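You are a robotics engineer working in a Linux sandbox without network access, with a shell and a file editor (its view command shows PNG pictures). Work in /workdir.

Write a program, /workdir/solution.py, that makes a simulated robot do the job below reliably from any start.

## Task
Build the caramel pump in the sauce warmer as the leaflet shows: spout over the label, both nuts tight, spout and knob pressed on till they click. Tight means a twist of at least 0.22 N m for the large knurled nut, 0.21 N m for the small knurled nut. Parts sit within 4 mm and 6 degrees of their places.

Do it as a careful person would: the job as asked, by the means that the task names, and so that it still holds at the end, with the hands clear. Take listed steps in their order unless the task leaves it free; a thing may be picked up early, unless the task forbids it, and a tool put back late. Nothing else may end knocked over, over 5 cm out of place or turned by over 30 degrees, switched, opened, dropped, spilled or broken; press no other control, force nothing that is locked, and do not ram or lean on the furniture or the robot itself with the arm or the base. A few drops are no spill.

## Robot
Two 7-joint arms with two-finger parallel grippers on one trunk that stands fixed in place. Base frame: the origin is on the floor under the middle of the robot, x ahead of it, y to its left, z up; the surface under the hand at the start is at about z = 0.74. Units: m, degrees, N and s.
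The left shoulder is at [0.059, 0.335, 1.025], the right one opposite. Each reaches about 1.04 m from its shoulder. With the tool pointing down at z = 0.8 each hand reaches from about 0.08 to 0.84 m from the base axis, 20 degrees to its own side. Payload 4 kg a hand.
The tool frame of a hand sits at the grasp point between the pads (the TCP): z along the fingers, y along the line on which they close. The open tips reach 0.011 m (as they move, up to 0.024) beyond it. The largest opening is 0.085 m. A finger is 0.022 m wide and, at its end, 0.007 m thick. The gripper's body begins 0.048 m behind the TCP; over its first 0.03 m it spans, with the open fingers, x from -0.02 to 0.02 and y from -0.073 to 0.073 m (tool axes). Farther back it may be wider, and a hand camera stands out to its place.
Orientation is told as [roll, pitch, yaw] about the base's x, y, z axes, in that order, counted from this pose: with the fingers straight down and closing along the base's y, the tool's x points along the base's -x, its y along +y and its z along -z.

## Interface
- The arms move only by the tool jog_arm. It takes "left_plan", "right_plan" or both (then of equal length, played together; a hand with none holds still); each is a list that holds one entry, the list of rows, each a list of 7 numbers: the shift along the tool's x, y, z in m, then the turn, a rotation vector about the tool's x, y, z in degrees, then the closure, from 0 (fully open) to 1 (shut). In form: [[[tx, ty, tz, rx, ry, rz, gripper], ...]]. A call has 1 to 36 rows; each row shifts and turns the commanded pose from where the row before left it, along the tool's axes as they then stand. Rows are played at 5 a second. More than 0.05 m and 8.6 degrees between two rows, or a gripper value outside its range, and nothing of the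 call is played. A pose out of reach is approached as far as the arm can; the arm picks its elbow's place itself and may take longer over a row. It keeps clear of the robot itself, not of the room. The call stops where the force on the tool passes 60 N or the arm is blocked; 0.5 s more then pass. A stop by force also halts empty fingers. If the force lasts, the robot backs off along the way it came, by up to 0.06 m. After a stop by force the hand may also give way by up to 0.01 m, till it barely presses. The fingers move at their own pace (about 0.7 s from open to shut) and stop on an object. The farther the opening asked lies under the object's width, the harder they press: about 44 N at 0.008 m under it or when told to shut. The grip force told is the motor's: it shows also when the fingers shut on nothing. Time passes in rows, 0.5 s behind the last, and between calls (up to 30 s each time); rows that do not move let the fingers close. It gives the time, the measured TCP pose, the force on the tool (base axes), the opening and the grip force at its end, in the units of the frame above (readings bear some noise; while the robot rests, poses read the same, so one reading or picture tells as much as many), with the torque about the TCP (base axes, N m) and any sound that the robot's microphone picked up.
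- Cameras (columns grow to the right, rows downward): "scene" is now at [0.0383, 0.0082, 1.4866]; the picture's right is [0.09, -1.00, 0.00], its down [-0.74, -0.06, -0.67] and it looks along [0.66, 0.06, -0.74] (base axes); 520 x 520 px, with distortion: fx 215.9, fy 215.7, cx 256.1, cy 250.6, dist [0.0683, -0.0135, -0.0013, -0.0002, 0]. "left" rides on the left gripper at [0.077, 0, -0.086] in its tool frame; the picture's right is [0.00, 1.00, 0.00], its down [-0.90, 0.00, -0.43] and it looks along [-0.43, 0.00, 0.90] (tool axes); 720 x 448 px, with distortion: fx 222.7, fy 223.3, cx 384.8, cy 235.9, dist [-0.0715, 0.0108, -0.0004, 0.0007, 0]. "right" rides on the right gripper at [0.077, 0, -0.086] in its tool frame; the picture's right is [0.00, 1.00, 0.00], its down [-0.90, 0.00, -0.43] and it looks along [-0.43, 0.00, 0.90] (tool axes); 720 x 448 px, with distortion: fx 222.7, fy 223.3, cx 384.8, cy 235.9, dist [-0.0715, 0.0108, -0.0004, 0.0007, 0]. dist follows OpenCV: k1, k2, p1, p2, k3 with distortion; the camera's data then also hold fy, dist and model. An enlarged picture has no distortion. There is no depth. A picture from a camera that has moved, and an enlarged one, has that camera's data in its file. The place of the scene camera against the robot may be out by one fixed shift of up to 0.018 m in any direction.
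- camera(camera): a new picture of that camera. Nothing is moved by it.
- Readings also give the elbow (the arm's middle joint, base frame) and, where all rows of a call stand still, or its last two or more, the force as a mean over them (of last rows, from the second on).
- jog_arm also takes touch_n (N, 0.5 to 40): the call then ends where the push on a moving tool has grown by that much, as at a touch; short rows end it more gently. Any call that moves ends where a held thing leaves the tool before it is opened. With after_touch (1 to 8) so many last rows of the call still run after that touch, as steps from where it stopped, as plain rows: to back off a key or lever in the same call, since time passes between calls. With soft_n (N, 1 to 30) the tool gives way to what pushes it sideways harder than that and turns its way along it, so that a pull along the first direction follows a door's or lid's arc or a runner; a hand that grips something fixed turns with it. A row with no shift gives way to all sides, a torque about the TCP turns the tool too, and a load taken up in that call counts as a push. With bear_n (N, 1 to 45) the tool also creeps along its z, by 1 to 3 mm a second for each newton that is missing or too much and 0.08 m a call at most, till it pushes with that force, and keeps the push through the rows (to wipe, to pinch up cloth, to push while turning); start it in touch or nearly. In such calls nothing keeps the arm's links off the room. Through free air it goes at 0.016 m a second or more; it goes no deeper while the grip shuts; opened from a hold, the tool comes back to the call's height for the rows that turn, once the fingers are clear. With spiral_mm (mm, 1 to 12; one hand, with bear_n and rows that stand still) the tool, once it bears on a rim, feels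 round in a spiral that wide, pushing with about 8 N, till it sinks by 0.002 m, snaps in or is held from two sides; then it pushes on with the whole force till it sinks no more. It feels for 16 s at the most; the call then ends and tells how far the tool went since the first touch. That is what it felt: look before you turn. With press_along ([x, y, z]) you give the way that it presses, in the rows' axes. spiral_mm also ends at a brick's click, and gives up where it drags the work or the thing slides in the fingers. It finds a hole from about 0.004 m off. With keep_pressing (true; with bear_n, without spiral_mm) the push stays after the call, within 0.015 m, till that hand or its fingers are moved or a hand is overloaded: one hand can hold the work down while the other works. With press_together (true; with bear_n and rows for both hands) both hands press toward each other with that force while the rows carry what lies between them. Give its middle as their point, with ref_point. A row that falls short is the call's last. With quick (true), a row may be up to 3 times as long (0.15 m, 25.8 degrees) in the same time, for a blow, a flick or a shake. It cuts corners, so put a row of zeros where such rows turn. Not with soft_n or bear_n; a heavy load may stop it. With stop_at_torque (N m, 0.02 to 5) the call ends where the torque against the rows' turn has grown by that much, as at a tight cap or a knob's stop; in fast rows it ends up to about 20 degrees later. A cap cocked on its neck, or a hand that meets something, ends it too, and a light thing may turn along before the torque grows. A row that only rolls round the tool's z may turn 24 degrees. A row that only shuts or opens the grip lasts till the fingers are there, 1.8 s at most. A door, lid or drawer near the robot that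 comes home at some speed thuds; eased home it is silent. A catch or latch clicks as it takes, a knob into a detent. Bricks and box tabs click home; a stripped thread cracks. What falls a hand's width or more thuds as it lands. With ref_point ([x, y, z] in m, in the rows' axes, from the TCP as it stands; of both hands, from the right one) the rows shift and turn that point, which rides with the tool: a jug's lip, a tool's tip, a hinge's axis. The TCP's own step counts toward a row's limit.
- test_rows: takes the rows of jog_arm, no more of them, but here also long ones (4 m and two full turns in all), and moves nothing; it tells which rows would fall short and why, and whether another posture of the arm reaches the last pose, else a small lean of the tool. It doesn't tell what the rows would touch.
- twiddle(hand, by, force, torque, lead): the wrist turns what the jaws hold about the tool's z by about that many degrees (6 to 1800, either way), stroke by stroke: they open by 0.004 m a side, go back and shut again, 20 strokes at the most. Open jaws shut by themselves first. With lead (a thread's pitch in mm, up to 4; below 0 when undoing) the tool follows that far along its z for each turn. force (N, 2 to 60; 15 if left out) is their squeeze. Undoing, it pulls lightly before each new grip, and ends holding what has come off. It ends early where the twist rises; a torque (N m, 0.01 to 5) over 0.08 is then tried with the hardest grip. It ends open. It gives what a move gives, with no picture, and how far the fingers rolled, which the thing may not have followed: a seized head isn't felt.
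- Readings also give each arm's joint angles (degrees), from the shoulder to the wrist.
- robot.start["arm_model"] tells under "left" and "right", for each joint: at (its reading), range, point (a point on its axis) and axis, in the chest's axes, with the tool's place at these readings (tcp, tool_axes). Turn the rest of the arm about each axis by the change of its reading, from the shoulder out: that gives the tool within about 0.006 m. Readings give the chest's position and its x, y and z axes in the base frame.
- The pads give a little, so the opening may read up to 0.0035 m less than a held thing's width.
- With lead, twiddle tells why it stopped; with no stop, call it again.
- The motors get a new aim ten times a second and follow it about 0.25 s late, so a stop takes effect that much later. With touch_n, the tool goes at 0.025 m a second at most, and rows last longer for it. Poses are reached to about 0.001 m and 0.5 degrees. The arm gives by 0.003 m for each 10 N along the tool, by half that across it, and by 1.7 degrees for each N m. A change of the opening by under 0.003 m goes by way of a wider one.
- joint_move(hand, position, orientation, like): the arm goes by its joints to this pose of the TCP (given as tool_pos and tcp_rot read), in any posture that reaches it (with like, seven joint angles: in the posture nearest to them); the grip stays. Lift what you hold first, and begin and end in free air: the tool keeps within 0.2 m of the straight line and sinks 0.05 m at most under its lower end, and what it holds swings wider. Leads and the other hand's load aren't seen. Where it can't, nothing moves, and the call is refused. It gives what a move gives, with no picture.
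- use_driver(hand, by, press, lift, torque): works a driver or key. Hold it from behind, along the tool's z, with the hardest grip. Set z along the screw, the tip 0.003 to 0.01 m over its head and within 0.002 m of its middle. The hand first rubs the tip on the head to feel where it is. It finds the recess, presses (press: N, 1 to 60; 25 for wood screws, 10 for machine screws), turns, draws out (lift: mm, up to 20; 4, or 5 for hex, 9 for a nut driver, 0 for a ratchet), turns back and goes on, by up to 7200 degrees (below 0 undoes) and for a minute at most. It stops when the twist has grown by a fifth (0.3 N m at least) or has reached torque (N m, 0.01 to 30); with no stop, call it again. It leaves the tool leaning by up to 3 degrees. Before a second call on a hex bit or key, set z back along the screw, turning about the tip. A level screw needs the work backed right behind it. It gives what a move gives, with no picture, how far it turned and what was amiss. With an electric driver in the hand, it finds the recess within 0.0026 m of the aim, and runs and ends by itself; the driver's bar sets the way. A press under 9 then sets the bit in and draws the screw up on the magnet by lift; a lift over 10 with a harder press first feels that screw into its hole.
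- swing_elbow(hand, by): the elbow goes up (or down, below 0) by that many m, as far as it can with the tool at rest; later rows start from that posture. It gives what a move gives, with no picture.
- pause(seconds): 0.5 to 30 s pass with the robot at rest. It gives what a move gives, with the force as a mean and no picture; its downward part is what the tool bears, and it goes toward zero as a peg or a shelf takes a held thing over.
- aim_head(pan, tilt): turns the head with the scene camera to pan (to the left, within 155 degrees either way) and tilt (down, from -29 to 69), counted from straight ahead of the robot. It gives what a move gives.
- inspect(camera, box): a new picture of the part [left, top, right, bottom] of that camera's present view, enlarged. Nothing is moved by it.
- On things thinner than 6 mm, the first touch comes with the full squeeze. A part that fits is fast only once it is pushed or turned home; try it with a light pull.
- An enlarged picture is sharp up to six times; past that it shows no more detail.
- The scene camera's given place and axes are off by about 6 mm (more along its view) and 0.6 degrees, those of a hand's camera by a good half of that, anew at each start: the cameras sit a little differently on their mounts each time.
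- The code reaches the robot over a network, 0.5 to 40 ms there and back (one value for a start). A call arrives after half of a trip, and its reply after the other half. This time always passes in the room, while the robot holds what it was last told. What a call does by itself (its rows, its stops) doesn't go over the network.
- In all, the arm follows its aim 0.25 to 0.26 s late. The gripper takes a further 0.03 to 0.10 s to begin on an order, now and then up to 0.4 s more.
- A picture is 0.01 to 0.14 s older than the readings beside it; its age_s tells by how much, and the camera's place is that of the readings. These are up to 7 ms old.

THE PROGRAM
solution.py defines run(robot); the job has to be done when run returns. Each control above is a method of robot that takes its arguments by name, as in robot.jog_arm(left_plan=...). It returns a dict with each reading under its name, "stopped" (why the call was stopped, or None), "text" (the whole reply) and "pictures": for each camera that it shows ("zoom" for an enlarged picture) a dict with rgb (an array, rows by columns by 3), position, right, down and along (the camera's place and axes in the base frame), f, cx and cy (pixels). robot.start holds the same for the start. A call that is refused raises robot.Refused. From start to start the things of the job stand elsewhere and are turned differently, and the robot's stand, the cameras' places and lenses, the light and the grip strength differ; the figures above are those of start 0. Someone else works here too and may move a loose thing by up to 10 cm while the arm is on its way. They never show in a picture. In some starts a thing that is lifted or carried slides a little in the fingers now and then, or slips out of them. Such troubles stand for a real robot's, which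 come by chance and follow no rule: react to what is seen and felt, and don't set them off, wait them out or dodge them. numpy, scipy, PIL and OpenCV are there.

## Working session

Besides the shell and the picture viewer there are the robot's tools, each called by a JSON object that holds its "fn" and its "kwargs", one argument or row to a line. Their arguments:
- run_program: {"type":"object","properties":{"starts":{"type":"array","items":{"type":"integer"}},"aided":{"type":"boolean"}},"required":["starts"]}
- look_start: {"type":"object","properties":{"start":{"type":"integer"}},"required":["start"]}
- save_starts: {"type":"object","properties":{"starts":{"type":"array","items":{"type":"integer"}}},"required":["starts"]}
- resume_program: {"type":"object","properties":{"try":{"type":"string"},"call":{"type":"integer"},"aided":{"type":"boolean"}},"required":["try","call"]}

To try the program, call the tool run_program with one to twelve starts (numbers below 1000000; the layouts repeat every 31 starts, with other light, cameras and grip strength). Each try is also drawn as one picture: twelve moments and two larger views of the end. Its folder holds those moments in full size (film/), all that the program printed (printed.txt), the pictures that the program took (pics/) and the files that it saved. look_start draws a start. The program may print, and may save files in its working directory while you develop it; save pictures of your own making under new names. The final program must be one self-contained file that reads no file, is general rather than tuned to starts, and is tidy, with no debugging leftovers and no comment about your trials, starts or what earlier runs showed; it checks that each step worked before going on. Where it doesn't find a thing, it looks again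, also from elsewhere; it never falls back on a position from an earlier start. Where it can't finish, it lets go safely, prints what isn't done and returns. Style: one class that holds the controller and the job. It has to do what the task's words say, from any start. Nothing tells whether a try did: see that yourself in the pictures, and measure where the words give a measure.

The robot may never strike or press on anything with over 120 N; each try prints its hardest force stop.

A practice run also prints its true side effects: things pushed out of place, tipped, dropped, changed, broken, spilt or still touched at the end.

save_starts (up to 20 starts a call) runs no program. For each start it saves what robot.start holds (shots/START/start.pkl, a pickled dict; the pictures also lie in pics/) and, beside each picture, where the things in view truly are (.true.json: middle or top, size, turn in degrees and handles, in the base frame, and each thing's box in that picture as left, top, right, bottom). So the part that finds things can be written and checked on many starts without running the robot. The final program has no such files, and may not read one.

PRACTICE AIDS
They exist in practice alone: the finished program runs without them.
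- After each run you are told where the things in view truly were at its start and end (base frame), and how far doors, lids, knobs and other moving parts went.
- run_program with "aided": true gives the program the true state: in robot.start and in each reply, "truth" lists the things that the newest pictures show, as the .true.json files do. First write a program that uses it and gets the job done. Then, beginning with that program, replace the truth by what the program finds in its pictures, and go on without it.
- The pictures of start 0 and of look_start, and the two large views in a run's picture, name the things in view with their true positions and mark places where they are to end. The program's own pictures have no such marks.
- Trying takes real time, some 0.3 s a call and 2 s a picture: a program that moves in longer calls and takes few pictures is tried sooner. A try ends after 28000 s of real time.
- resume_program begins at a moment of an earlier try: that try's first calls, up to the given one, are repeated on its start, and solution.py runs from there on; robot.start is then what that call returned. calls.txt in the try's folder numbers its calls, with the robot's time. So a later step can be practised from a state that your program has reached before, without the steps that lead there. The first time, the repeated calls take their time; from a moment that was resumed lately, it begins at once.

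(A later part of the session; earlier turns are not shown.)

```bash
cd /workdir; cat src/70_job.py src/50_planning.py
```

```text
    # ----------------------------------------------------------------------------- the job

    def rod_tip(self):
        return place(self.things['plunger'].pose, 88 * MM * Z[None])[0]

    def threshold(self, step):
        """The height that a part has to clear on its way to its seat."""
        return self.rod_tip()[2] if step.part in OVER_THE_ROD else step.entry

    def seat(self, step):
        """The pose in which a part is to end."""
        base = self.things[step.base].pose
        if step.base == 'plunger':
            origin = self.rod_tip()
        else:
            origin = place(base, np.array([[step.offset, 0, step.entry - base[2, 3]]]))[0]
        from_label = self.things['warmer'].pose[:3, 0]
        lengthwise = base[:3, 0] if step.base in ('well', 'body') else from_label
        x, y, _ = lengthwise * np.sign(dot(lengthwise, from_label))
        return frame([*origin[:2], step.seat], turn(np.degrees(np.arctan2(y, x)) * Z))

    def clear(self, support):
        """Take away whatever loose part lies on or in a thing."""
        for thing in self.others(support):
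            if not thing.sites or thing.name in self.built or support.pose is None:
                continue
            foot = centre_of(thing, thing.pose) * [1, 1, 0]
            rest = [name for name in self.things if name != support.name]
            over = -self.clearance(self.height_map(0, rest), foot[None]) > TABLE + MM
            if over and place(thing.pose, thing.points)[:, 2].min() > TABLE + 0.005:
                if not any(self.bring(thing) for _ in range(10)):
                    raise RuntimeError(f'the {thing.name} would not come off the {support.name}')

    def review(self, step, height, put=True):
        """Look at the pump from above and from the side; True if the step's part is that high.
        A part that was not put there but may have fallen in has to show much more plainly."""
        thing, seat = self.things[step.part], self.seat(step)
        seat[2, 3] = height
        thing.pose = seat
        target = place(seat, thing.points)
        target[:, 2] = np.maximum(target[:, 2], TABLE + 0.08)
        views = self.pump_views(target, 0.17 + 0.3 * thing.size, 0.06)
        bases = {later.base for later in STEPS[STEPS.index(step) + 1:]} - {step.part}
        for name in bases.intersection(self.built):
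            self.refit(self.things[name], views)
        if thing.name in GLINTS:
            seated = self.shows_in_tube(step, views[0])
        else:
            play = 1.2, 1.2, 0.1, 0.1, 0.1, 2
            poses = np.array([self.fit(thing, shifted(seat, rise * MM * Z), views, play)
                              for rise in (0, 6, 10, 14)])
            felt_home = step.pressed or step.part == 'plunger'
            ratings = self.rate(thing, poses, views) * [2 if felt_home else 1.1, 1, 1, 1]
            thing.pose = poses[ratings.argmax()]
            plain = ratings[0] > 0.2 if put else ratings[0] > PLAIN and not step.pressed
            seated = plain and ratings.argmax() == 0
        if not seated and thing.name not in self.built:
            thing.pose = shifted(seat, 0.015 * Z)
            thing.lodged = thing.dropped = thing.may_lie = True
        return seated

    def refit(self, base, views):
        """Follow a part that sits in its place as it shifts within its play; the plunger can also
        be knocked well off the vertical."""
        sway = 1.5 if base.name == 'plunger' else 0.1
        play = 1, 1, 0.1, sway, sway, 0.7
        base.pose = self.fit(base, base.pose, views, play, 2.5 * MM, np.zeros(3))
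        loose = base.name == 'plunger' and 'large nut' not in self.built
        if loose and self.rate(base, base.pose[None], views)[0] < 2 * FAINT:
            leans = spread(-12, 12, 1.5)
            starts = frame(base.pose[:3, 3], turn(grid(leans, leans, [0])))
            start = starts[self.rate(base, starts, views).argmax()]
            pose = self.fit(base, start, views, play, 2.5 * MM, np.zeros(3))
            if self.rate(base, pose[None], views)[0] > LIKELY:
                base.pose = pose

    def near_seat(self, step):
        """Whether a part was last seen at its seat."""
        thing = self.things[step.part]
        last = thing.last_seen if thing.pose is None else centre_of(thing, thing.pose)
        return norm((last - centre_of(thing, self.seat(step)))[:2]) < 0.05

    def shows_in_tube(self, step, view):
        """Whether a part deep in a tube shows from above, by its glint against the tube's wall."""
        radius, bore, contrast = GLINTS[step.part]
        seat, top = self.seat(step), self.things[step.part].points[:, 2].max()
        around = (turn(np.arange(0, 360, 15)[:, None] * Z) @ X)[:, None]

        def brightest(radii, height):
            points = place(seat, around * np.array(radii)[:, None] * MM + height * Z)
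            return self.brightness(view, points).max(1)

        wall = brightest([bore], (step.entry - step.seat + top) / 2)
        glint = brightest(radius + spread(-2, 2, 0.5), top)
        return np.percentile(glint, 75) > contrast * np.median(wall)

    def tighten(self, step):
        """Screw a nut down until the twist is reached."""
        nut = self.things[step.part]
        choices, seat = self.choices(nut), self.seat(step)

        def upright(tools):
            axes = turn(swing(tools[..., :3, 2], -Z)) @ tools[..., :3, :3]
            return frame(seat[:3, 3] + (fingertip(nut.sites[0].width) + 2 * MM) * Z, axes)

        stop = self.stop(nut, choices, seat, 0, upright)
        self.check_room(stop, choices, self.room_maps(nut))
        switch = np.array([0.7 * (hand != self.active) for hand in HANDS])
        costs = stop.costs + choices.costs + switch[:, None, None]
        if np.isinf(costs.min()):
            raise RuntimeError(f'no hand reaches the {nut.name} from above')
        side, which, index = np.unravel_index(costs.argmin(), costs.shape)
        hand, grasp, tool = HANDS[side], choices.grasps[index], stop.tools[which, index]
        self.opening[hand] = grasp.site.opening
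        if not self.travel(hand, backed(tool, grasp.approach)):
            self.failed_grasps.append((hand, tool))
            return False
        tight = False
        if (self.follow(hand, [backed(tool, 0.004)], step=0.005, touch_n=6)
                and self.settle(hand, upright(tool))):
            roll = self.arm(hand)[6]
            for _ in range(4):
                reply = self.call('twiddle', hand=hand, by=1800, lead=NUT_PITCH, torque=NUT_TORQUE)
                tight = 'rose to the torque' in str(reply['stopped'])
                self.aim[hand] = self.pose(hand)
                if tight:
                    break
                lower = frame(upright(tool)[:3, 3] - 3 * MM * Z, self.aim[hand][:3, :3])
                self.settle(hand, lower, 2 * MM)
            rolled = SIDE[hand] * (self.arm(hand)[6] - roll)
            self.follow(hand, [upright(tool) @ frame(rotation=turn(angle * Z))
                               for angle in spread(rolled, 0, 8)])
        self.follow(hand, [backed(tool, 0.004), backed(tool, grasp.approach)], step=0.008)
        return tight and self.review(step, NUT_TIGHT)

    def install(self, step):
        """Do one step of the leaflet, and again until its part is seen to sit in its place."""
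        thing = self.things[step.part]
        self.clear(thing)
        for _ in range(16):
            put = self.bring(thing, step)
            if put or self.near_seat(step):
                if self.review(step, step.seat, put):
                    break
                print(f'The {thing.name} does not sit in its place.')
        else:
            raise RuntimeError(f'the {thing.name} would not go into its place')
        self.built.append(thing.name)
        self.failed_grasps = []

    def build(self):
        """Do the whole job, or tell what is left of it, and take the hands clear."""
        undone = [step.part for step in STEPS]
        try:
            self.survey()
            self.clear(self.things['warmer'])
            for step in STEPS:
                self.install(step)
                if 'nut' in step.part and not any(self.tighten(step) for _ in range(3)):
                    raise RuntimeError(f'the {step.part} did not come tight')
                undone.remove(step.part)
            print('The pump is built.')
        except Exception as trouble:
            print(f'Stopped: {trouble}. Not done: {", ".join(undone)}.')
        if self.active:
            self.park(self.active)


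def run(robot):
    PumpBuilder(robot).build()

    # ---------------------------------------------------------------------------- planning

    def strain(self, hand, poses):
        """How awkward these tool poses are for an arm; infinite out of its reach."""
        joints, within = self.joints(hand, poses)
        swivel, shoulder, _, elbow, twist, bend, roll = np.moveaxis(joints, -1, 0)
        cost = ((np.maximum(35 - elbow, 0) / 15) ** 2 + (roll / 130) ** 4
                + (np.maximum(bend - 95, 0) / 15) ** 2 + (twist / 100) ** 2
                + (np.maximum(swivel - 35, 0) / 20) ** 2 + (np.maximum(12 - shoulder, 0) / 10) ** 2
                + (np.maximum(28 - self.least_bend(joints), 0) / 10) ** 2)
        return np.where(within, cost, np.inf)

    def misgiving(self, hand, poses):
        """A cost for tool poses that are like those in which this hand has just failed."""
        return sum(5 * (norm(poses[:, :3, 3] - failed[:3, 3]) < 0.012)
                   * (dot(poses[:, :3, :3], failed[:3, :3]).min(-1) > 0.95)
                   for failed_hand, failed in self.failed_grasps if failed_hand == hand)

    def stop(self, thing, choices, pose, rise, reach=None):
        """A pose where a thing is taken or left: the tool's poses for all its turns and grasps
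        there, and their cost for each hand as far as the arm and the bare table decide it."""
        tools = pose @ thing.turns[:, None] @ choices.poses
        lowest = np.einsum('kgi,gni->kgn', tools[..., 2, :3], choices.corners).min(-1)
        possible = (tools[..., 2, 3] + lowest > TABLE + 0.9 * MM) & (tools[..., 2, 2] < 0.2)
        tool = tools[possible]
        approach = np.broadcast_to(choices.approaches, possible.shape)[possible]
        needed = [tool, shifted(tool, rise * Z), shifted(backed(tool, approach), 0.025 * Z)]
        needed += [reach(tool)] if reach else []
        costs = np.full((2, *possible.shape), np.inf)
        for cost, hand in zip(costs, HANDS):
            cost[possible] = np.max([self.strain(hand, poses) for poses in needed], 0)
            cost[possible] += (between(tool[:, :3, 2], -Z) / 28) ** 2
            cost[possible] += self.misgiving(hand, tool)
        square = thing.name not in STOOD_FIRST or pose[2, 2] > 0.99
        return SimpleNamespace(pose=pose, tools=tools, costs=costs, square=square, checked=False)

    def lies_square(self, thing):
        """Whether a thing can be taken so that it is known well enough how it sits in the hand."""
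        on_its_side = abs(thing.pose[2, 2]) < 0.5
        return not (self.leans(thing, thing.pose) or on_its_side and self.propped(thing))

    def check_room(self, stop, choices, maps):
        """Add to a stop's costs for what stands in the hand's way there."""
        stop.checked = True
        turns, grips = np.nonzero(np.isfinite(stop.costs).any(0))
        for opening in np.unique(choices.openings[grips]):
            chosen = np.flatnonzero(choices.openings[grips] == opening)
            width = choices.grasps[grips[chosen[0]]].site.width
            fingers = np.vstack([self.finger_points(opening), self.finger_points(width)[::3]])
            fingers, palm = np.float32(fingers), np.float32(self.hand_points)
            for part in np.array_split(chosen, len(chosen) // 300 + 1):
                tools, way = stop.tools[turns[part], grips[part]], choices.approaches[grips[part]]
                tools = np.float32([backed(tools, share * way) for share in (0, 0.4, 1)])
                tips = self.clearance(maps, place(tools, fingers)).min(1) < 0.8 * MM
                hand = self.clearance(maps, place(tools[::2], palm)).min(1) < 2 * MM
                cost = [12, 8, 3, 1] @ tips[1:] + [12, 8, 3] @ hand[2:]
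                stop.costs[:, turns[part], grips[part]] += np.where(tips[0] | hand[1], np.inf, cost)

    def room_maps(self, thing):
        """Height maps of all else, from one that lets the fingers brush by to a roomy one."""
        maps = [self.height_map(margin * MM, [thing.name]) for margin in (0, 1, 3, 7)]
        return np.array([cv2.erode(maps[0], np.ones((3, 3))), *maps])

    def free_spots(self, thing):
        """Bare places on the table: near the thing, between the arms and before each arm."""
        bare = self.height_map(0, [thing.name])[::10, ::10] < TABLE + MM
        spots = MAP_CORNER + 0.01 * np.argwhere(bare)
        room = distance_transform_edt(bare)[bare] * 0.01
        room = np.minimum(room, self.inside_table(spots) + 0.02) - 0.5 * thing.size
        cramped = (room < 0.025) - 3 * np.minimum(room, 0.075)
        wishes = (thing.pose[:2, 3], (0.38, 0), (0.48, 0.25), (0.48, -0.25))
        return [spots[np.argmin(norm(spots - wish) + cramped)] for wish in wishes]

    @staticmethod
    def choices(thing):
        """A thing's grasps as arrays, with the corners of the hand that may come lowest in each."""
        if thing.choices is None:
            found = grasps(thing)
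            openings = np.array([grasp.site.opening for grasp in found])
            corners = {}
            for spot in thing.sites:
                solids = finger_solids(spot.opening) + finger_solids(spot.width)[::5]
                corners[spot.opening] = np.vstack([surface(solid, 1)
                                                   for solid in solids + HAND_SOLIDS[::3]])
            thing.choices = SimpleNamespace(
                grasps=found, openings=openings,
                corners=np.array([corners[opening] for opening in openings]),
                poses=np.array([grasp.pose for grasp in found]),
                costs=np.array([grasp.cost for grasp in found]),
                approaches=np.array([grasp.approach for grasp in found]),
                firm=np.array([grasp.site.hold == 'firm' for grasp in found]))
        return thing.choices

    def plan(self, thing, goal=None, rise=0.0):
        """The next move that brings a thing to the goal, or else to a bare place: straight there
        if a grasp suits both ends, or first to the table to be taken anew; None if none does."""
        choices = self.choices(thing)
        maps = self.room_maps(thing)
        stops = [self.stop(thing, choices, thing.pose, 0.05)]
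        if goal is not None:
            stops.append(self.stop(thing, choices, goal, rise))
            stops[1].costs[..., ~choices.firm] = np.inf
            stops[0].square &= self.lies_square(thing)
        first_relay = len(stops)
        while True:
            ends = np.full(len(stops), np.inf)
            ends[1:2 if goal is not None else None] = 0
            costs = np.array([stop.costs.min(1) for stop in stops])
            costs[first_relay:] += np.array([2 * norm(stop.pose[:2, 3] - thing.pose[:2, 3])
                                             for stop in stops[first_relay:]]).reshape(-1, 1, 1)
            values, switch = ends, np.array([[0.7 * (hand != self.active)] for hand in HANDS])
            firsts = [0 if stop.square or goal is None else first_relay for stop in stops]
            for _ in range(5):
                arrivals = costs + values[:, None, None]
                onward = {first: arrivals[first:].min(0, initial=np.inf) for first in {*firsts}}
                totals = costs + [onward[first] for first in firsts] + choices.costs + RELAY_COST
                values = np.minimum(ends, totals.min((1, 2)))
            totals[0] += switch
            path, moves = [0], []
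            while np.isfinite(values[0]) and ends[path[-1]] and len(path) < 6:
                moves.append(np.unravel_index(totals[path[-1]].argmin(), totals.shape[1:]))
                first = firsts[path[-1]]
                path.append(first + arrivals[first:, moves[-1][0], moves[-1][1]].argmin())
            unchecked = [stops[index] for index in path if not stops[index].checked]
            for stop in unchecked:
                self.check_room(stop, choices, maps)
            if unchecked:
                continue
            if len(stops) > first_relay or values[0] < 3 * RELAY_COST:
                break
            for spot in self.free_spots(thing):
                for rest in thing.rests:
                    sweep = 360 / (thing.symmetry if abs(rest[2, 2]) > 0.99 else 1)
                    poses = spun(grid(spot[:1], spot[1:], [TABLE], np.arange(0, sweep, 45))) @ rest
                    stops += [self.stop(thing, choices, pose, 0.05) for pose in poses]
        if not moves:
            return None
        hand, index = moves[0]
        take, leave = (thing.turns[stops[i].costs[hand, :, index].argmin()] @ choices.poses[index]
                       for i in path[:2])
        return SimpleNamespace(hand=HANDS[hand], grasp=choices.grasps[index], take=take,
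                               leave=leave, end=stops[path[1]].pose, final=not ends[path[1]])

    def ways_out(self, thing):
        """Short shifts along which a thing is free to slide, those to more room and reach first."""
        ways = 0.04 * turn(np.arange(0, 360, 30)[:, None] * Z) @ X
        points = place(thing.pose, thing.points) + 2 * MM * Z
        stages = np.multiply.outer((0, 0.3, 0.6, 1), ways)
        room = distance_to(self.obstacles(thing), points + stages[:, :, None])
        inside, ends = (room == 0).sum(2), points.mean(0) + ways
        merit = (np.minimum(room[-1], 0.05).mean(1) + np.minimum(self.inside_table(ends), 0.08)
                 - np.maximum(norm(np.abs(ends[:, :2]) - SHOULDER[:2]), 0.65))
        return [ways[index] for index in np.argsort(-merit)
                if inside[:, index].max() == inside[0, index]]

    def touches(self, thing):
        """Tool poses with the fingertips on top of a thing, their costs, and the opening: shut,
        but for a ball, which is cradled between the tips."""
        centre = centre_of(thing, thing.pose)
        hulls = [place(thing.pose, hull) for hull in thing.hulls]
        tops = np.array([[*hull.mean(0)[:2], hull[:, 2].max()] for hull in hulls])
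        slopes = (-45, -34, -26, -18, -9, 0, 9, 18, 26, 34, 45)
        central = np.argsort(norm(tops - centre))[:2]
        trials = grid(slopes, slopes, range(0, 360, 30), (-1, 0, 1), central)
        leans, yaws, edges = trials[:, :3] * [1, 1, 0], trials[:, 2:3], trials[:, 3:4]
        tops = tops[trials[:, 4]]
        axes = turn(leans) @ turn(yaws * Z) @ FINGERS_DOWN
        costs = norm(leans) / 20 + 100 * norm(tops - centre)
        if thing.name in BALLS:
            contacts = (fingertip(0) + 0.33 * thing.size) * Z + 6 * MM * edges * X
            tools = frame(centre, axes) @ frame(-contacts)
            return tools, costs + np.abs(edges[:, 0]), 0.75 * thing.size
        corners = np.clip(7 * axes[:, 2], -1, 1) * [9.5 * MM, 6.5 * MM, 0]
        contacts = fingertip(0) * Z + edges * corners
        return frame(tops, axes) @ frame(-contacts), costs + 2 * edges[:, 0], 0

    def plan_drag(self, thing):
        """A hand, its opening, and its poses from the top of a thing along a way out; it keeps its
        lean or rights itself as it goes."""
        tools, costs, opening = self.touches(thing)
        outer = np.float32(np.vstack([self.hand_points, self.finger_points(opening)]))
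        maps = self.room_maps(thing)[:4]
        heights = np.maximum(maps[0], self.height_map(0) - 2 * MM) if opening == 0 else maps[0]
        free = np.concatenate([self.clearance(heights, place(part, outer)) > 0
                               for part in np.array_split(np.float32(tools), 10)])
        free &= np.isfinite([self.strain(hand, tools) for hand in HANDS]).any(0)
        kept = np.flatnonzero(free)[np.argsort(costs[free])[:300]]
        tools, costs = tools[kept], costs[kept]
        tips, upright = backed(tools, -fingertip(opening))[:, :3, 3], swing(tools[:, :3, 2], -Z)
        ways = self.ways_out(thing) if len(kept) else ()
        for length, way, righting in product((1, 0.5), ways, (0, 0.8)):
            paths = np.array([frame(tips + share * way, turn(share * righting * upright))
                              @ frame(-tips) @ tools for share in np.linspace(0, length, 5)])
            tight = self.clearance(maps, place(paths, outer)).min(1) < MM
            needed = np.vstack([paths, shifted(paths[:1], 0.04 * Z)])
            totals = np.array([self.strain(hand, needed).max(0) + self.misgiving(hand, tools)
                               for hand in HANDS])
            totals += costs + np.where(tight[0], np.inf, [12, 8, 3] @ tight[1:])
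            if np.isfinite(totals.min()):
                side, index = np.unravel_index(totals.argmin(), totals.shape)
                return HANDS[side], opening, paths[:, index]
        raise RuntimeError(f'no hand gets at the {thing.name}')
```

```bash
cd /workdir; cat src/30_seeing.py
```

```text
    # ------------------------------------------------------------------------------ seeing

    def snap(self, hand, points, margin=0.03):
        """An enlarged picture of these points from where the hand is."""
        lens = self.lens[hand]
        rays = place(np.linalg.inv(self.pose(hand) @ CAMERA_MOUNT), points)
        flat = np.clip(rays[:, :2] / np.maximum(rays[:, 2:], 0.01), -1.5, 1.5)
        square = dot(flat, flat)[:, None]
        pixels = flat * (1 + lens['dist'][0] * square + lens['dist'][1] * square ** 2) * lens['f']
        pixels += [lens['cx'], lens['cy']]
        distance, limits = norm(rays.mean(0)), np.array(lens['rgb'].shape[1::-1])
        half = np.ptp(pixels, axis=0) / 2 + margin / distance * lens['f']
        half = np.clip(half, [64, 40], limits / 2)
        middle = np.clip((pixels.min(0) + pixels.max(0)) / 2, half, limits - half)
        area = np.r_[middle - half, middle + half].astype(int).tolist()
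        picture = self.call('inspect', camera=hand, box=area)['pictures']['zoom']
        return self.view(hand, picture, distance)

    def view(self, hand, picture, distance):
        """A picture with its camera, and a copy at the scale at which things are searched for."""
        axes = np.transpose([picture[key] for key in ('right', 'down', 'along')])
        view = SimpleNamespace(
            hand=hand, mount=frame(picture['position'], Rotation.from_matrix(axes).as_matrix()),
            sharp=np.ascontiguousarray(picture['rgb']), zoom=1, focal=picture['f'],
            centre=np.array([picture['cx'], picture['cy']]), scale=picture['f'] / distance,
            own=moved(finger_solids(self.gap(hand)) + HAND_SOLIDS[:1], self.pose(hand)),
            of_pump=False)
        return self.reduced(view, PIXELS_PER_METRE)

    @staticmethod
    def reduced(view, scale):
        """The same view with at most so many pixels to the metre."""
        factor = max(1, view.scale / scale)
        zoom = view.zoom * factor
        rgb = cv2.resize(view.sharp, None, fx=1 / zoom, fy=1 / zoom, interpolation=cv2.INTER_AREA)
        changes = dict(rgb=rgb, zoom=zoom, focal=view.focal / factor, scale=view.scale / factor,
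                       centre=(view.centre + 0.5) / factor - 0.5, maps=None, explained=set())
        return SimpleNamespace(**{**vars(view), **changes})

    def camera(self, view):
        return view.mount @ self.mount_error[view.hand]

    def project(self, view, points):
        """Pixels of points in the base frame, and whether they lie in the picture."""
        camera = self.camera(view)
        rays = (points - camera[:3, 3]) @ camera[:3, :3]
        pixels = view.focal * rays[..., :2] / np.maximum(rays[..., 2:], 0.01) + view.centre
        return pixels, ((pixels > 3) & (pixels < np.array(view.rgb.shape[1::-1]) - 4)).all(-1)

    def brightness(self, view, points):
        """The grey values at a table of points."""
        grey = cv2.GaussianBlur(np.float32(view.sharp).mean(2), (0, 0), 1)
        pixels = np.float32((self.project(view, points)[0] + 0.5) * view.zoom - 0.5)
        return cv2.remap(grey, pixels, None, cv2.INTER_LINEAR)

    @staticmethod
    def shades(rgb):
        """A picture in the three logarithms by which colours are told."""
        logs = np.log(cv2.GaussianBlur(rgb.astype(np.float32), (0, 0), 0.8) + 6)
        return logs @ np.float32([[1, 0, 1 / 3], [-1, -1, 1 / 3], [0, 1, 1 / 3]])

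    def balance(self, hand, views):
        """Learn a camera's colour cast from the table, which fills most of these views."""
        shades = np.vstack([self.shades(view.rgb[::6, ::6]).reshape(-1, 3) for view in views])
        blue = shades[:, 1] - shades[:, 0]
        table = np.median(shades[blue > np.median(blue)], 0)
        self.cast[hand] = np.float32(table - COLOURS['table'][0])

    def find_table(self, views):
        """Learn the table's outline from how far its colour reaches."""
        spots = grid(*(np.arange(low, high, 0.01) for low, high in WORK_AREA.T))
        spots, blue = np.c_[spots, np.full(len(spots), TABLE)], np.zeros(len(spots), bool)
        for view in views:
            pixels, inside = self.project(view, spots)
            wide = cv2.erode(self.maps(view)[0], np.ones((25, 25)))
            blue[inside] |= wide[tuple(pixels[inside, ::-1].astype(int).T)] > 150
        self.table_sides = ConvexHull(spots[blue, :2]).equations

    def inside_table(self, spots):
        """How far these spots are from the nearest edge of the table."""
        return 0.01 - (spots[:, :2] @ self.table_sides[:, :2].T + self.table_sides[:, 2]).max(1)

    def maps(self, view):
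        """For each pixel, 0 to 200: how well it fits each colour and each direction of an edge."""
        if view.maps is None:
            shades = self.shades(view.rgb) - self.cast[view.hand]
            fits = [np.maximum(likeness(shades, *usual),
                               likeness(shades, *BLEACHED[name]) if name in BLEACHED else 0)
                    for name, usual in COLOURS.items()]
            grey = cv2.GaussianBlur(np.float32(view.rgb).mean(2), (0, 0), 0.8)
            shades[..., 2] = 0.7 * (shades[..., 2] - np.log(290 - grey))
            span = 2 * int(0.003 * view.scale) + 1
            disc = cv2.getStructuringElement(cv2.MORPH_ELLIPSE, (span, span))
            glint = cv2.morphologyEx(np.ascontiguousarray(shades[..., 2]), cv2.MORPH_TOPHAT, disc)
            other = 1 - fits[0]
            fits += [other, cv2.dilate(np.clip(glint / 0.3 - 0.3, 0, 1) * other, disc)]
            fits[0] = np.maximum(fits[0], view.of_pump)
            dx, dy = (cv2.Sobel(shades, -1, *order, scale=1 / 8) for order in ((1, 0), (0, 1)))
            tensor = dot(dy, dy) - dot(dx, dx), -2 * dot(dx, dy), dot(dx, dx) + dot(dy, dy)
            even, odd, power = (cv2.GaussianBlur(layer, (0, 0), 1.3) for layer in tensor)
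            doubles = np.arange(DIRECTIONS, dtype=np.float32) * 2 * np.pi / DIRECTIONS
            fits += [0.5 + (even * np.cos(double) + odd * np.sin(double)) / (2 * power + 0.002)
                     for double in doubles]
            view.maps = (200 * np.clip(fits, 0, 1)).astype(np.uint8)
        return view.maps

    def others(self, thing):
        return [other for other in self.things.values()
                if other is not thing and other.pose is not None]

    def obstacles(self, thing):
        return [solid for other in self.others(thing) for solid in moved(other.solids, other.pose)]

    def cover(self, view, hulls):
        """The part of a view that these convex things take up."""
        covered = np.zeros(view.rgb.shape[:2], np.uint8)
        for hull in hulls:
            pixels = np.clip(self.project(view, hull)[0], -9999, 9999)
            cv2.fillConvexPoly(covered, cv2.convexHull(pixels.astype(np.int32)), 1)
        return covered

    def explain(self, view, wanted):
        """Make what is known to be in a view count as background, and wipe out its edges."""
        known = {other.name for other in self.others(wanted)} | {'fingers'}
        if not view.explained <= known:
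            view.maps, view.explained = None, set()
        maps = self.maps(view)
        for name in known - view.explained:
            thing = self.things.get(name)
            solids = moved(thing.solids, thing.pose) if thing else view.own[:-1]
            hulls = [surface(solid, 1) for solid in solids]
            covered = cv2.dilate(self.cover(view, hulls), np.ones((7, 7)))
            of_pump = view.of_pump and name in ('warmer', *self.built)
            traced = 0 * covered if of_pump else covered.copy()
            if (of_pump or name in SUPPORTS) and covered.any():
                tops = [hull[hull[:, 2] > hull[:, 2].max() - 2 * MM] for hull in hulls]
                traced &= 1 - cv2.dilate(self.cover(view, tops), np.ones((11, 11)))
                points, tangents = self.visible_edges(thing, thing.pose, view)
                reach = tangents * max(0.002, thing.size / 40)
                strokes = np.stack([points - reach, points + reach], 1)
                for ends in self.project(view, strokes)[0].astype(int):
                    cv2.line(traced, *ends.tolist(), 1, 3)
            maps[0, covered > 0] = 200
            maps[EDGE:, traced > 0] = 100
            maps[CHANNELS.index('shiny'), traced > 0] //= 2
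        view.explained = known

    def unhidden(self, thing, view, points):
        """Which points lie in the picture and behind neither the fingers nor another thing."""
        eye, middle = self.camera(view)[:3, 3], points.reshape(-1, 3).mean(0)
        solids = list(view.own)
        for other in self.others(thing):
            offset, sight = centre_of(other, other.pose) - eye, unit(middle - eye)
            if norm(offset - dot(offset, sight) * sight) < 0.7 * (other.size + thing.size):
                solids += moved(other.solids, other.pose)
        return self.project(view, points)[1] & (first_hit(solids, eye, points, 0.4 * MM)[1] > 1)

    def visible_edges(self, thing, pose, view):
        """The edge points of a thing in this pose that a view can show, and their directions."""
        if not self.project(view, place(pose, thing.edges[:, :3]))[1].any():
            return np.zeros((2, 0, 3))
        points, shown = outline(thing, place(np.linalg.inv(pose), self.camera(view)[None, :3, 3]))
        points, tangents = place(pose, points[0]), thing.edges[:, 3:6] @ pose[:3, :3].T
        shown = shown[0] & self.unhidden(thing, view, points)
        shown &= norm(np.cross(tangents, unit(points - self.camera(view)[:3, 3]))) > 0.25
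        return points[shown], tangents[shown]

    def rate(self, thing, poses, views, samples=None):
        """How well a thing's edges and colours at each pose agree with the views, from 0 to 1;
        roughly, if only so many samples are to be used."""
        if thing.sketches is None:
            all_round = thing.centre + 0.35 * SIGHT_LINES
            thing.sketches = [part[:, :150] for part in templates(thing, all_round)]
        tallies, best = np.zeros((2, 3, len(poses))), np.zeros(len(poses))
        centres = centre_of(thing, poses)
        for view in views:
            camera, (pixels, _) = self.camera(view), self.project(view, centres)
            reach = 0.4 * thing.size * view.focal / norm(centres - camera[:3, 3])
            half = np.array(view.rgb.shape[1::-1]) / 2
            chosen = np.flatnonzero((np.abs(pixels - half) < half + reach[:, None]).all(1))
            if not len(chosen):
                continue
            local = np.float32(np.linalg.inv(camera) @ poses[chosen])
            eyes = -np.einsum('ni,nij->nj', local[:, :3, 3], local[:, :3, :3])
            if samples:
                sight = ((eyes - thing.centre) @ SIGHT_LINES.T).argmax(1)
                points, tangents, channels = (part[sight, :samples] for part in thing.sketches)
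            else:
                points, tangents, channels = templates(thing, eyes)
            axes, origins = local[:, :3, :3], local[:, :3, 3:]
            x, y, z = np.swapaxes(axes @ np.swapaxes(points, 1, 2) + origins, 0, 1)
            dx, dy, dz = np.swapaxes(axes @ np.swapaxes(tangents, 1, 2), 0, 1)
            bearing = np.arctan2(dy - dz * y / z, dx - dz * x / z)
            bearing = np.rint(bearing * (DIRECTIONS / np.pi)).astype(int)
            u = (view.focal * x / z + float(view.centre[0] + 0.5)).astype(int)
            v = (view.focal * y / z + float(view.centre[1] + 0.5)).astype(int)
            inside = (u > 0) & (u < 2 * half[0]) & (v > 0) & (v < 2 * half[1])
            if not samples:
                inside &= self.unhidden(thing, view, place(poses[chosen], points))
            coloured = (channels > 0) & (channels < EDGE)
            kinds = np.float32([channels == EDGE, coloured, channels == 0])
            layers = channels + (channels == EDGE) * (bearing % DIRECTIONS)
            answers = np.float32(self.maps(view)[layers, v * inside, u * inside] * inside) / 200
            tally = np.array([dot(kinds, answers), dot(kinds, np.float32(inside))])
            tally /= np.maximum(kinds.sum(2), 1)
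            tallies[..., chosen] += tally
            best[chosen] = np.maximum(best[chosen], self.merit(tally) * (tally[1, 0] > 0.8))
        return np.maximum(self.merit(tallies), best) if samples else self.merit(tallies)

    @staticmethod
    def merit(tally):
        """One rating from the answers of a thing's edges, its colours and the table around it."""
        edges, colour, around = tally[0] / np.maximum(tally[1], 1e-6)
        seen = np.minimum(1, tally[1, 0] / 0.5)
        return seen * (0.2 + 0.8 * np.maximum(2 * edges - 1, 0)) * colour * (0.4 + 0.6 * around)

    def edge_offsets(self, view, pixels, normals, reach):
        """How far along its normal the nearest strong edge is from each pixel, and how strong."""
        pixels, reach = (pixels + 0.5) * view.zoom - 0.5, reach * view.zoom
        steps = np.arange(-int(2 * reach), int(2 * reach) + 1) / 2
        across = normals[:, None, None] * steps[:, None, None]
        tangents = normals[:, ::-1] * [1, -1]
        along = tangents[:, None, None] * np.arange(-2, 3)[:, None] * 1.3 * view.zoom
        where = np.float32(pixels[:, None, None] + across + along).reshape(len(pixels), -1, 2)
        profile = cv2.remap(view.sharp, where, None, cv2.INTER_LINEAR,
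                            borderMode=cv2.BORDER_REPLICATE)
        profile = np.log(profile.reshape(len(pixels), len(steps), -1, 3).mean(2) + 20)
        slope = norm(gaussian_filter1d(profile, 1.6, axis=1, order=1, mode='nearest')) * 2
        before, peak, after = slope[:, :-2], slope[:, 1:-1], slope[:, 2:]
        merit = (peak >= before) * (peak > after) * peak * np.exp(-1.2 * (steps[1:-1] / reach) ** 2)
        pick = np.arange(len(pixels)), merit.argmax(1)
        shift = (before - after)[pick] / np.minimum(2 * (before - 2 * peak + after)[pick], -1e-9)
        offset = steps[1:-1][pick[1]] + np.clip(shift, -1, 1) / 2
        return offset / view.zoom, merit[pick] / (merit[pick] + 0.03)

    def fit(self, thing, pose, views, play, reach=2 * MM, pivot=None, calibrate=False):
        """Draw a thing's edges onto those in the views.  The play says how far it may shift (mm)
        and turn (degrees): a row of six, or of six for each of several ways."""
        play = np.diag(play) if np.ndim(play) == 1 else np.array(play)
        play = play * np.repeat([MM, np.pi / 180], 3)
        pivot = place(pose, (thing.centre if pivot is None else pivot)[None])[0]
        gone = np.zeros(len(play) + 6)
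        hand, start, start_error = views[0].hand, pose, self.mount_error[views[0].hand]
        mount_play = calibrate * np.repeat([3 * MM, 0.008], 3)
        for share in (1, 1, 0.6, 0.6, 0.4, 0.4):
            rows, offsets, weights = [np.eye(len(gone))], [-gone], [np.ones(len(gone))]
            for view in views:
                points, tangents = self.visible_edges(thing, pose, view)
                if len(points) < 4:
                    continue
                camera, pixels = self.camera(view), self.project(view, points)[0]
                ahead = self.project(view, points + 1e-4 * tangents)[0]
                normals = unit(ahead - pixels)[:, ::-1] * [1, -1]
                depth = (points - camera[:3, 3]) @ camera[:3, 2]
                window = max(2.5 / view.zoom, share * reach * view.focal / depth.mean())
                offset, strength = self.edge_offsets(view, pixels, normals, window)
                pull = np.c_[normals * view.focal, -dot(normals, pixels - view.centre)]
                pull /= depth[:, None]
                rays, push = (points - camera[:3, 3]) @ camera[:3, :3], pull @ camera[:3, :3].T
                rows.append(np.c_[np.c_[push, np.cross(points - pivot, push)] @ play.T,
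                                  -np.c_[pull, np.cross(rays, pull)] * mount_play])
                offsets.append(offset)
                noise = 0.7 / view.zoom + 0.5 * MM * view.focal / depth.mean()
                weights.append(strength / (1 + (2.5 * offset / window) ** 2) / noise ** 2)
            root = np.sqrt(np.concatenate(weights))
            gone += np.linalg.lstsq(np.vstack(rows) * root[:, None],
                                    np.concatenate(offsets) * root, rcond=None)[0]
            motion, error = gone[:-6] @ play, gone[-6:] * mount_play
            pose = frame(pivot + motion[:3], turn(np.degrees(motion[3:]))) @ frame(-pivot) @ start
            self.mount_error[hand] = start_error @ frame(error[:3], turn(np.degrees(error[3:])))
        return pose

    @staticmethod
    def resting_play(pose):
        """The play of a thing that stands or lies on something."""
        return (5, 5, 0.1, 0.1, 0.1, 5) if abs(pose[2, 2]) > 0.999 else (5, 5, 0.3, 0.7, 0.7, 5)

    @staticmethod
    def hint(view, thing, colour):
        """The pixels that have a thing's telling colour and some edge near them."""
        span = np.ones((2 * int(min(0.25 * thing.size, 0.03) * view.scale) + 1,) * 2)
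        coloured = cv2.dilate(view.maps[CHANNELS.index(colour)],
                              span if thing.size < 0.05 else np.ones((5, 5)))
        return (coloured > 110) & (cv2.dilate(view.maps[EDGE:].max(0), span) > 150)

    def search(self, thing, views, rests=None, near=None):
        """Leads on where a thing may be, on the table or on other things, best first."""
        step = max(2 * MM, thing.size / 22)
        low, high = WORK_AREA if near is None else (near[:2] - 0.14, near[:2] + 0.14)
        spots = grid(np.arange(low[0], high[0], step), np.arange(low[1], high[1], step))
        heights = self.height_map(0, [thing.name])
        spots = np.c_[spots, -self.clearance(heights, np.c_[spots, 0 * spots[:, 0]][:, None])]
        spots = spots[(spots[:, 2] < TABLE + 0.125) & (self.inside_table(spots) > 0.015)]
        for view in views:
            self.explain(view, thing)
        found = []
        for rest in thing.rests if rests is None else rests:
            upright, hinted = abs(rest[2, 2]) > 0.99, np.zeros(len(spots), bool)
            for view in views:
                hint = self.hint(view, thing, thing.anchor_colours[0 if upright else -1])
                pixels, inside = self.project(view, spots + place(rest, thing.anchor[None]))
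                hinted[inside] |= hint[tuple(pixels[inside, ::-1].astype(int).T)]
            sweep = 360 / (thing.symmetry if upright else 1)
            yaws = np.arange(0, sweep, 360 if sweep < 20 else 8)
            yaws = yaws[np.abs(wrap(yaws)) < 90] if thing.name in ('warmer', 'leaflet') else yaws
            trials = np.c_[np.repeat(spots[hinted], len(yaws), 0), np.tile(yaws, hinted.sum())]
            if not len(trials):
                continue
            sideways = -step, 0, step
            nudges = grid(sideways, sideways, [0], (-8, 0, 8) if len(yaws) > 1 else [0])
            ratings = [self.rate(thing, spun(part) @ rest, views, 32)
                       for part in np.array_split(trials, len(trials) // 4000 + 1)]
            trials = trials[np.argsort(-np.concatenate(ratings))[:2500]]
            for scale, keep in ((0.5, 24), (0.25, 12), (0.12, 8), (0, 5)):
                poses = spun(trials) @ rest
                ratings, kept = self.rate(thing, poses, views, 150), []
                while len(kept) < keep and ratings.max() > 0:
                    kept.append(ratings.argmax())
                    apart = np.abs(trials - trials[kept[-1]])
                    alike = (norm(apart[:, :2]) < 1.5 * step) & (np.abs(wrap(apart[:, 3])) < 13)
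                    ratings[alike] = 0
                if not kept:
                    break
                trials = (trials[kept, None] + scale * nudges).reshape(-1, 4)
            for pose in poses[kept]:
                pose = self.fit(thing, pose, views, self.resting_play(pose), step)
                found.append(self.lead(thing, pose, views))
        return sorted(found, key=lambda lead: -lead.worth)

    def lead(self, thing, pose, views):
        """A pose with its rating, and its worth against the thing's other poses: more if it
        accounts for more edges, less if it is perched high up."""
        inner = place(pose, (thing.points[::5] + thing.centre) / 2)
        taken = distance_to(self.obstacles(thing), inner)
        rate = self.rate_in_each if views[0].of_pump else self.rate
        rating = rate(thing, pose[None], views)[0] * (1 - 0.8 * np.mean(taken == 0))
        edges = outline(thing, thing.centre + 0.3 * pose[None, 2, :3])[1].sum()
        perched = place(pose, thing.points)[:, 2].min() > TABLE + 0.015
        worth = rating * edges ** 0.4 * (0.6 if perched else 1)
        return SimpleNamespace(pose=pose, rating=rating, worth=worth)

    def shaken(self, thing, poses, scale, leans):
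        """These poses, each shifted and turned a little at random."""
        centres = centre_of(thing, poses)
        shifts, turns = self.chance.normal(0, scale, (2, len(poses), 3))
        return (frame(centres + shifts * (0.003 + thing.size / 20), turn(turns * leans))
                @ frame(-centres) @ poses)

    def leaning(self, thing, pose, views):
        """The best pose near this one in which a thing leans on whatever is under it."""
        heights, poses = self.height_map(0, [thing.name]), pose[None]
        for scale in (1, 0.6, 0.35, 0.2):
            poses = self.shaken(thing, self.chance.choice(poses, 700), scale, (13, 13, 6))
            afloat = self.clearance(heights, place(poses, thing.points))
            poses = shifted(poses, -afloat[:, None] * Z)
            poses = poses[np.argsort(-self.rate(thing, poses, views, 150))[:10]]
        leads = [self.lead(thing, self.fit(thing, pose, views, ANY_PLAY), views)
                 for pose in poses[:3]]
        return max(leads, key=lambda lead: lead.rating)

    def rate_in_each(self, thing, poses, views, samples=None):
        """A rating that is good only if a thing shows in every one of the views."""
        ratings = [np.concatenate([self.rate(thing, part, [view], samples)
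                                   for part in np.array_split(poses, len(poses) // 4000 + 1)])
                   for view in views]
        return np.prod(ratings, 0) ** (1 / len(views))

    def coarse(self, thing, views, sharpness=1):
        """Copies of the views in which a thing is a few pixels wide and all else is explained."""
        copies = [self.reduced(view, sharpness * COARSE_PIXELS / thing.size) for view in views]
        for view in copies:
            self.explain(view, thing)
        return copies

    def strewn(self, thing, views):
        """The likeliest of very many poses, turned every way, in which a thing lies on the pump or
        has sunk into it somewhat."""
        heights, kept = self.height_map(0, [thing.name]), []
        points = np.float32(self.chance.choice(thing.points, 120))
        copies = self.coarse(thing, views)
        for _ in range(60):
            spots = self.chance.uniform(-1, 1, (4000, 3)) * (WARMER_TOP + 0.25 * thing.size)
            axes = Rotation.from_quat(self.chance.normal(size=(len(spots), 4))).as_matrix()
            poses = frame(place(self.things['warmer'].pose, spots), axes) @ frame(-thing.centre)
            afloat = self.clearance(heights, place(np.float32(poses), points))
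            afloat += self.chance.exponential(0.04 * thing.size, len(poses))
            poses = shifted(poses, -afloat[:, None] * Z)
            kept.append(poses[np.argsort(-self.rate_in_each(thing, poses, copies, 60))[:100]])
        return np.concatenate(kept)

    def askew(self, thing, poses, views):
        """The leads that come of these poses when they are shaken ever less and judged on ever
        sharper pictures, best first."""
        poses = poses[(poses[:, 2, 2] > 0) | (len(thing.rests) > 1)]
        for scale, sharpness, count in ((0.2, 1, 16000), (0.6, 1, 400), (0.45, 1, 200),
                                        (0.3, 1.5, 100), (0.2, 2.2, 50), (0.12, 9, 20)):
            copies, count = self.coarse(thing, views, sharpness), min(count, len(poses))
            poses = self.shaken(thing, np.repeat(poses[:count], 16000 // count, 0), scale, 13)
            ratings = self.rate_in_each(thing, poses, copies, 150).reshape(count, -1)
            poses = poses.reshape(count, -1, 4, 4)[np.arange(count), ratings.argmax(1)]
            poses = poses[np.argsort(-ratings.max(1))]
            cells = np.c_[centre_of(thing, poses) / (0.08 * thing.size), 5 * poses[:, :3, 2],
                          3 * poses[:, :3, 0] * (thing.symmetry < ROUND)]
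            poses = poses[np.sort(np.unique(np.rint(cells), axis=0, return_index=True)[1])]
        leads = [self.lead(thing, self.fit(thing, pose, views, ANY_PLAY), copies)
                 for pose in poses[:10]]
        return sorted(leads, key=lambda lead: -lead.rating)
```

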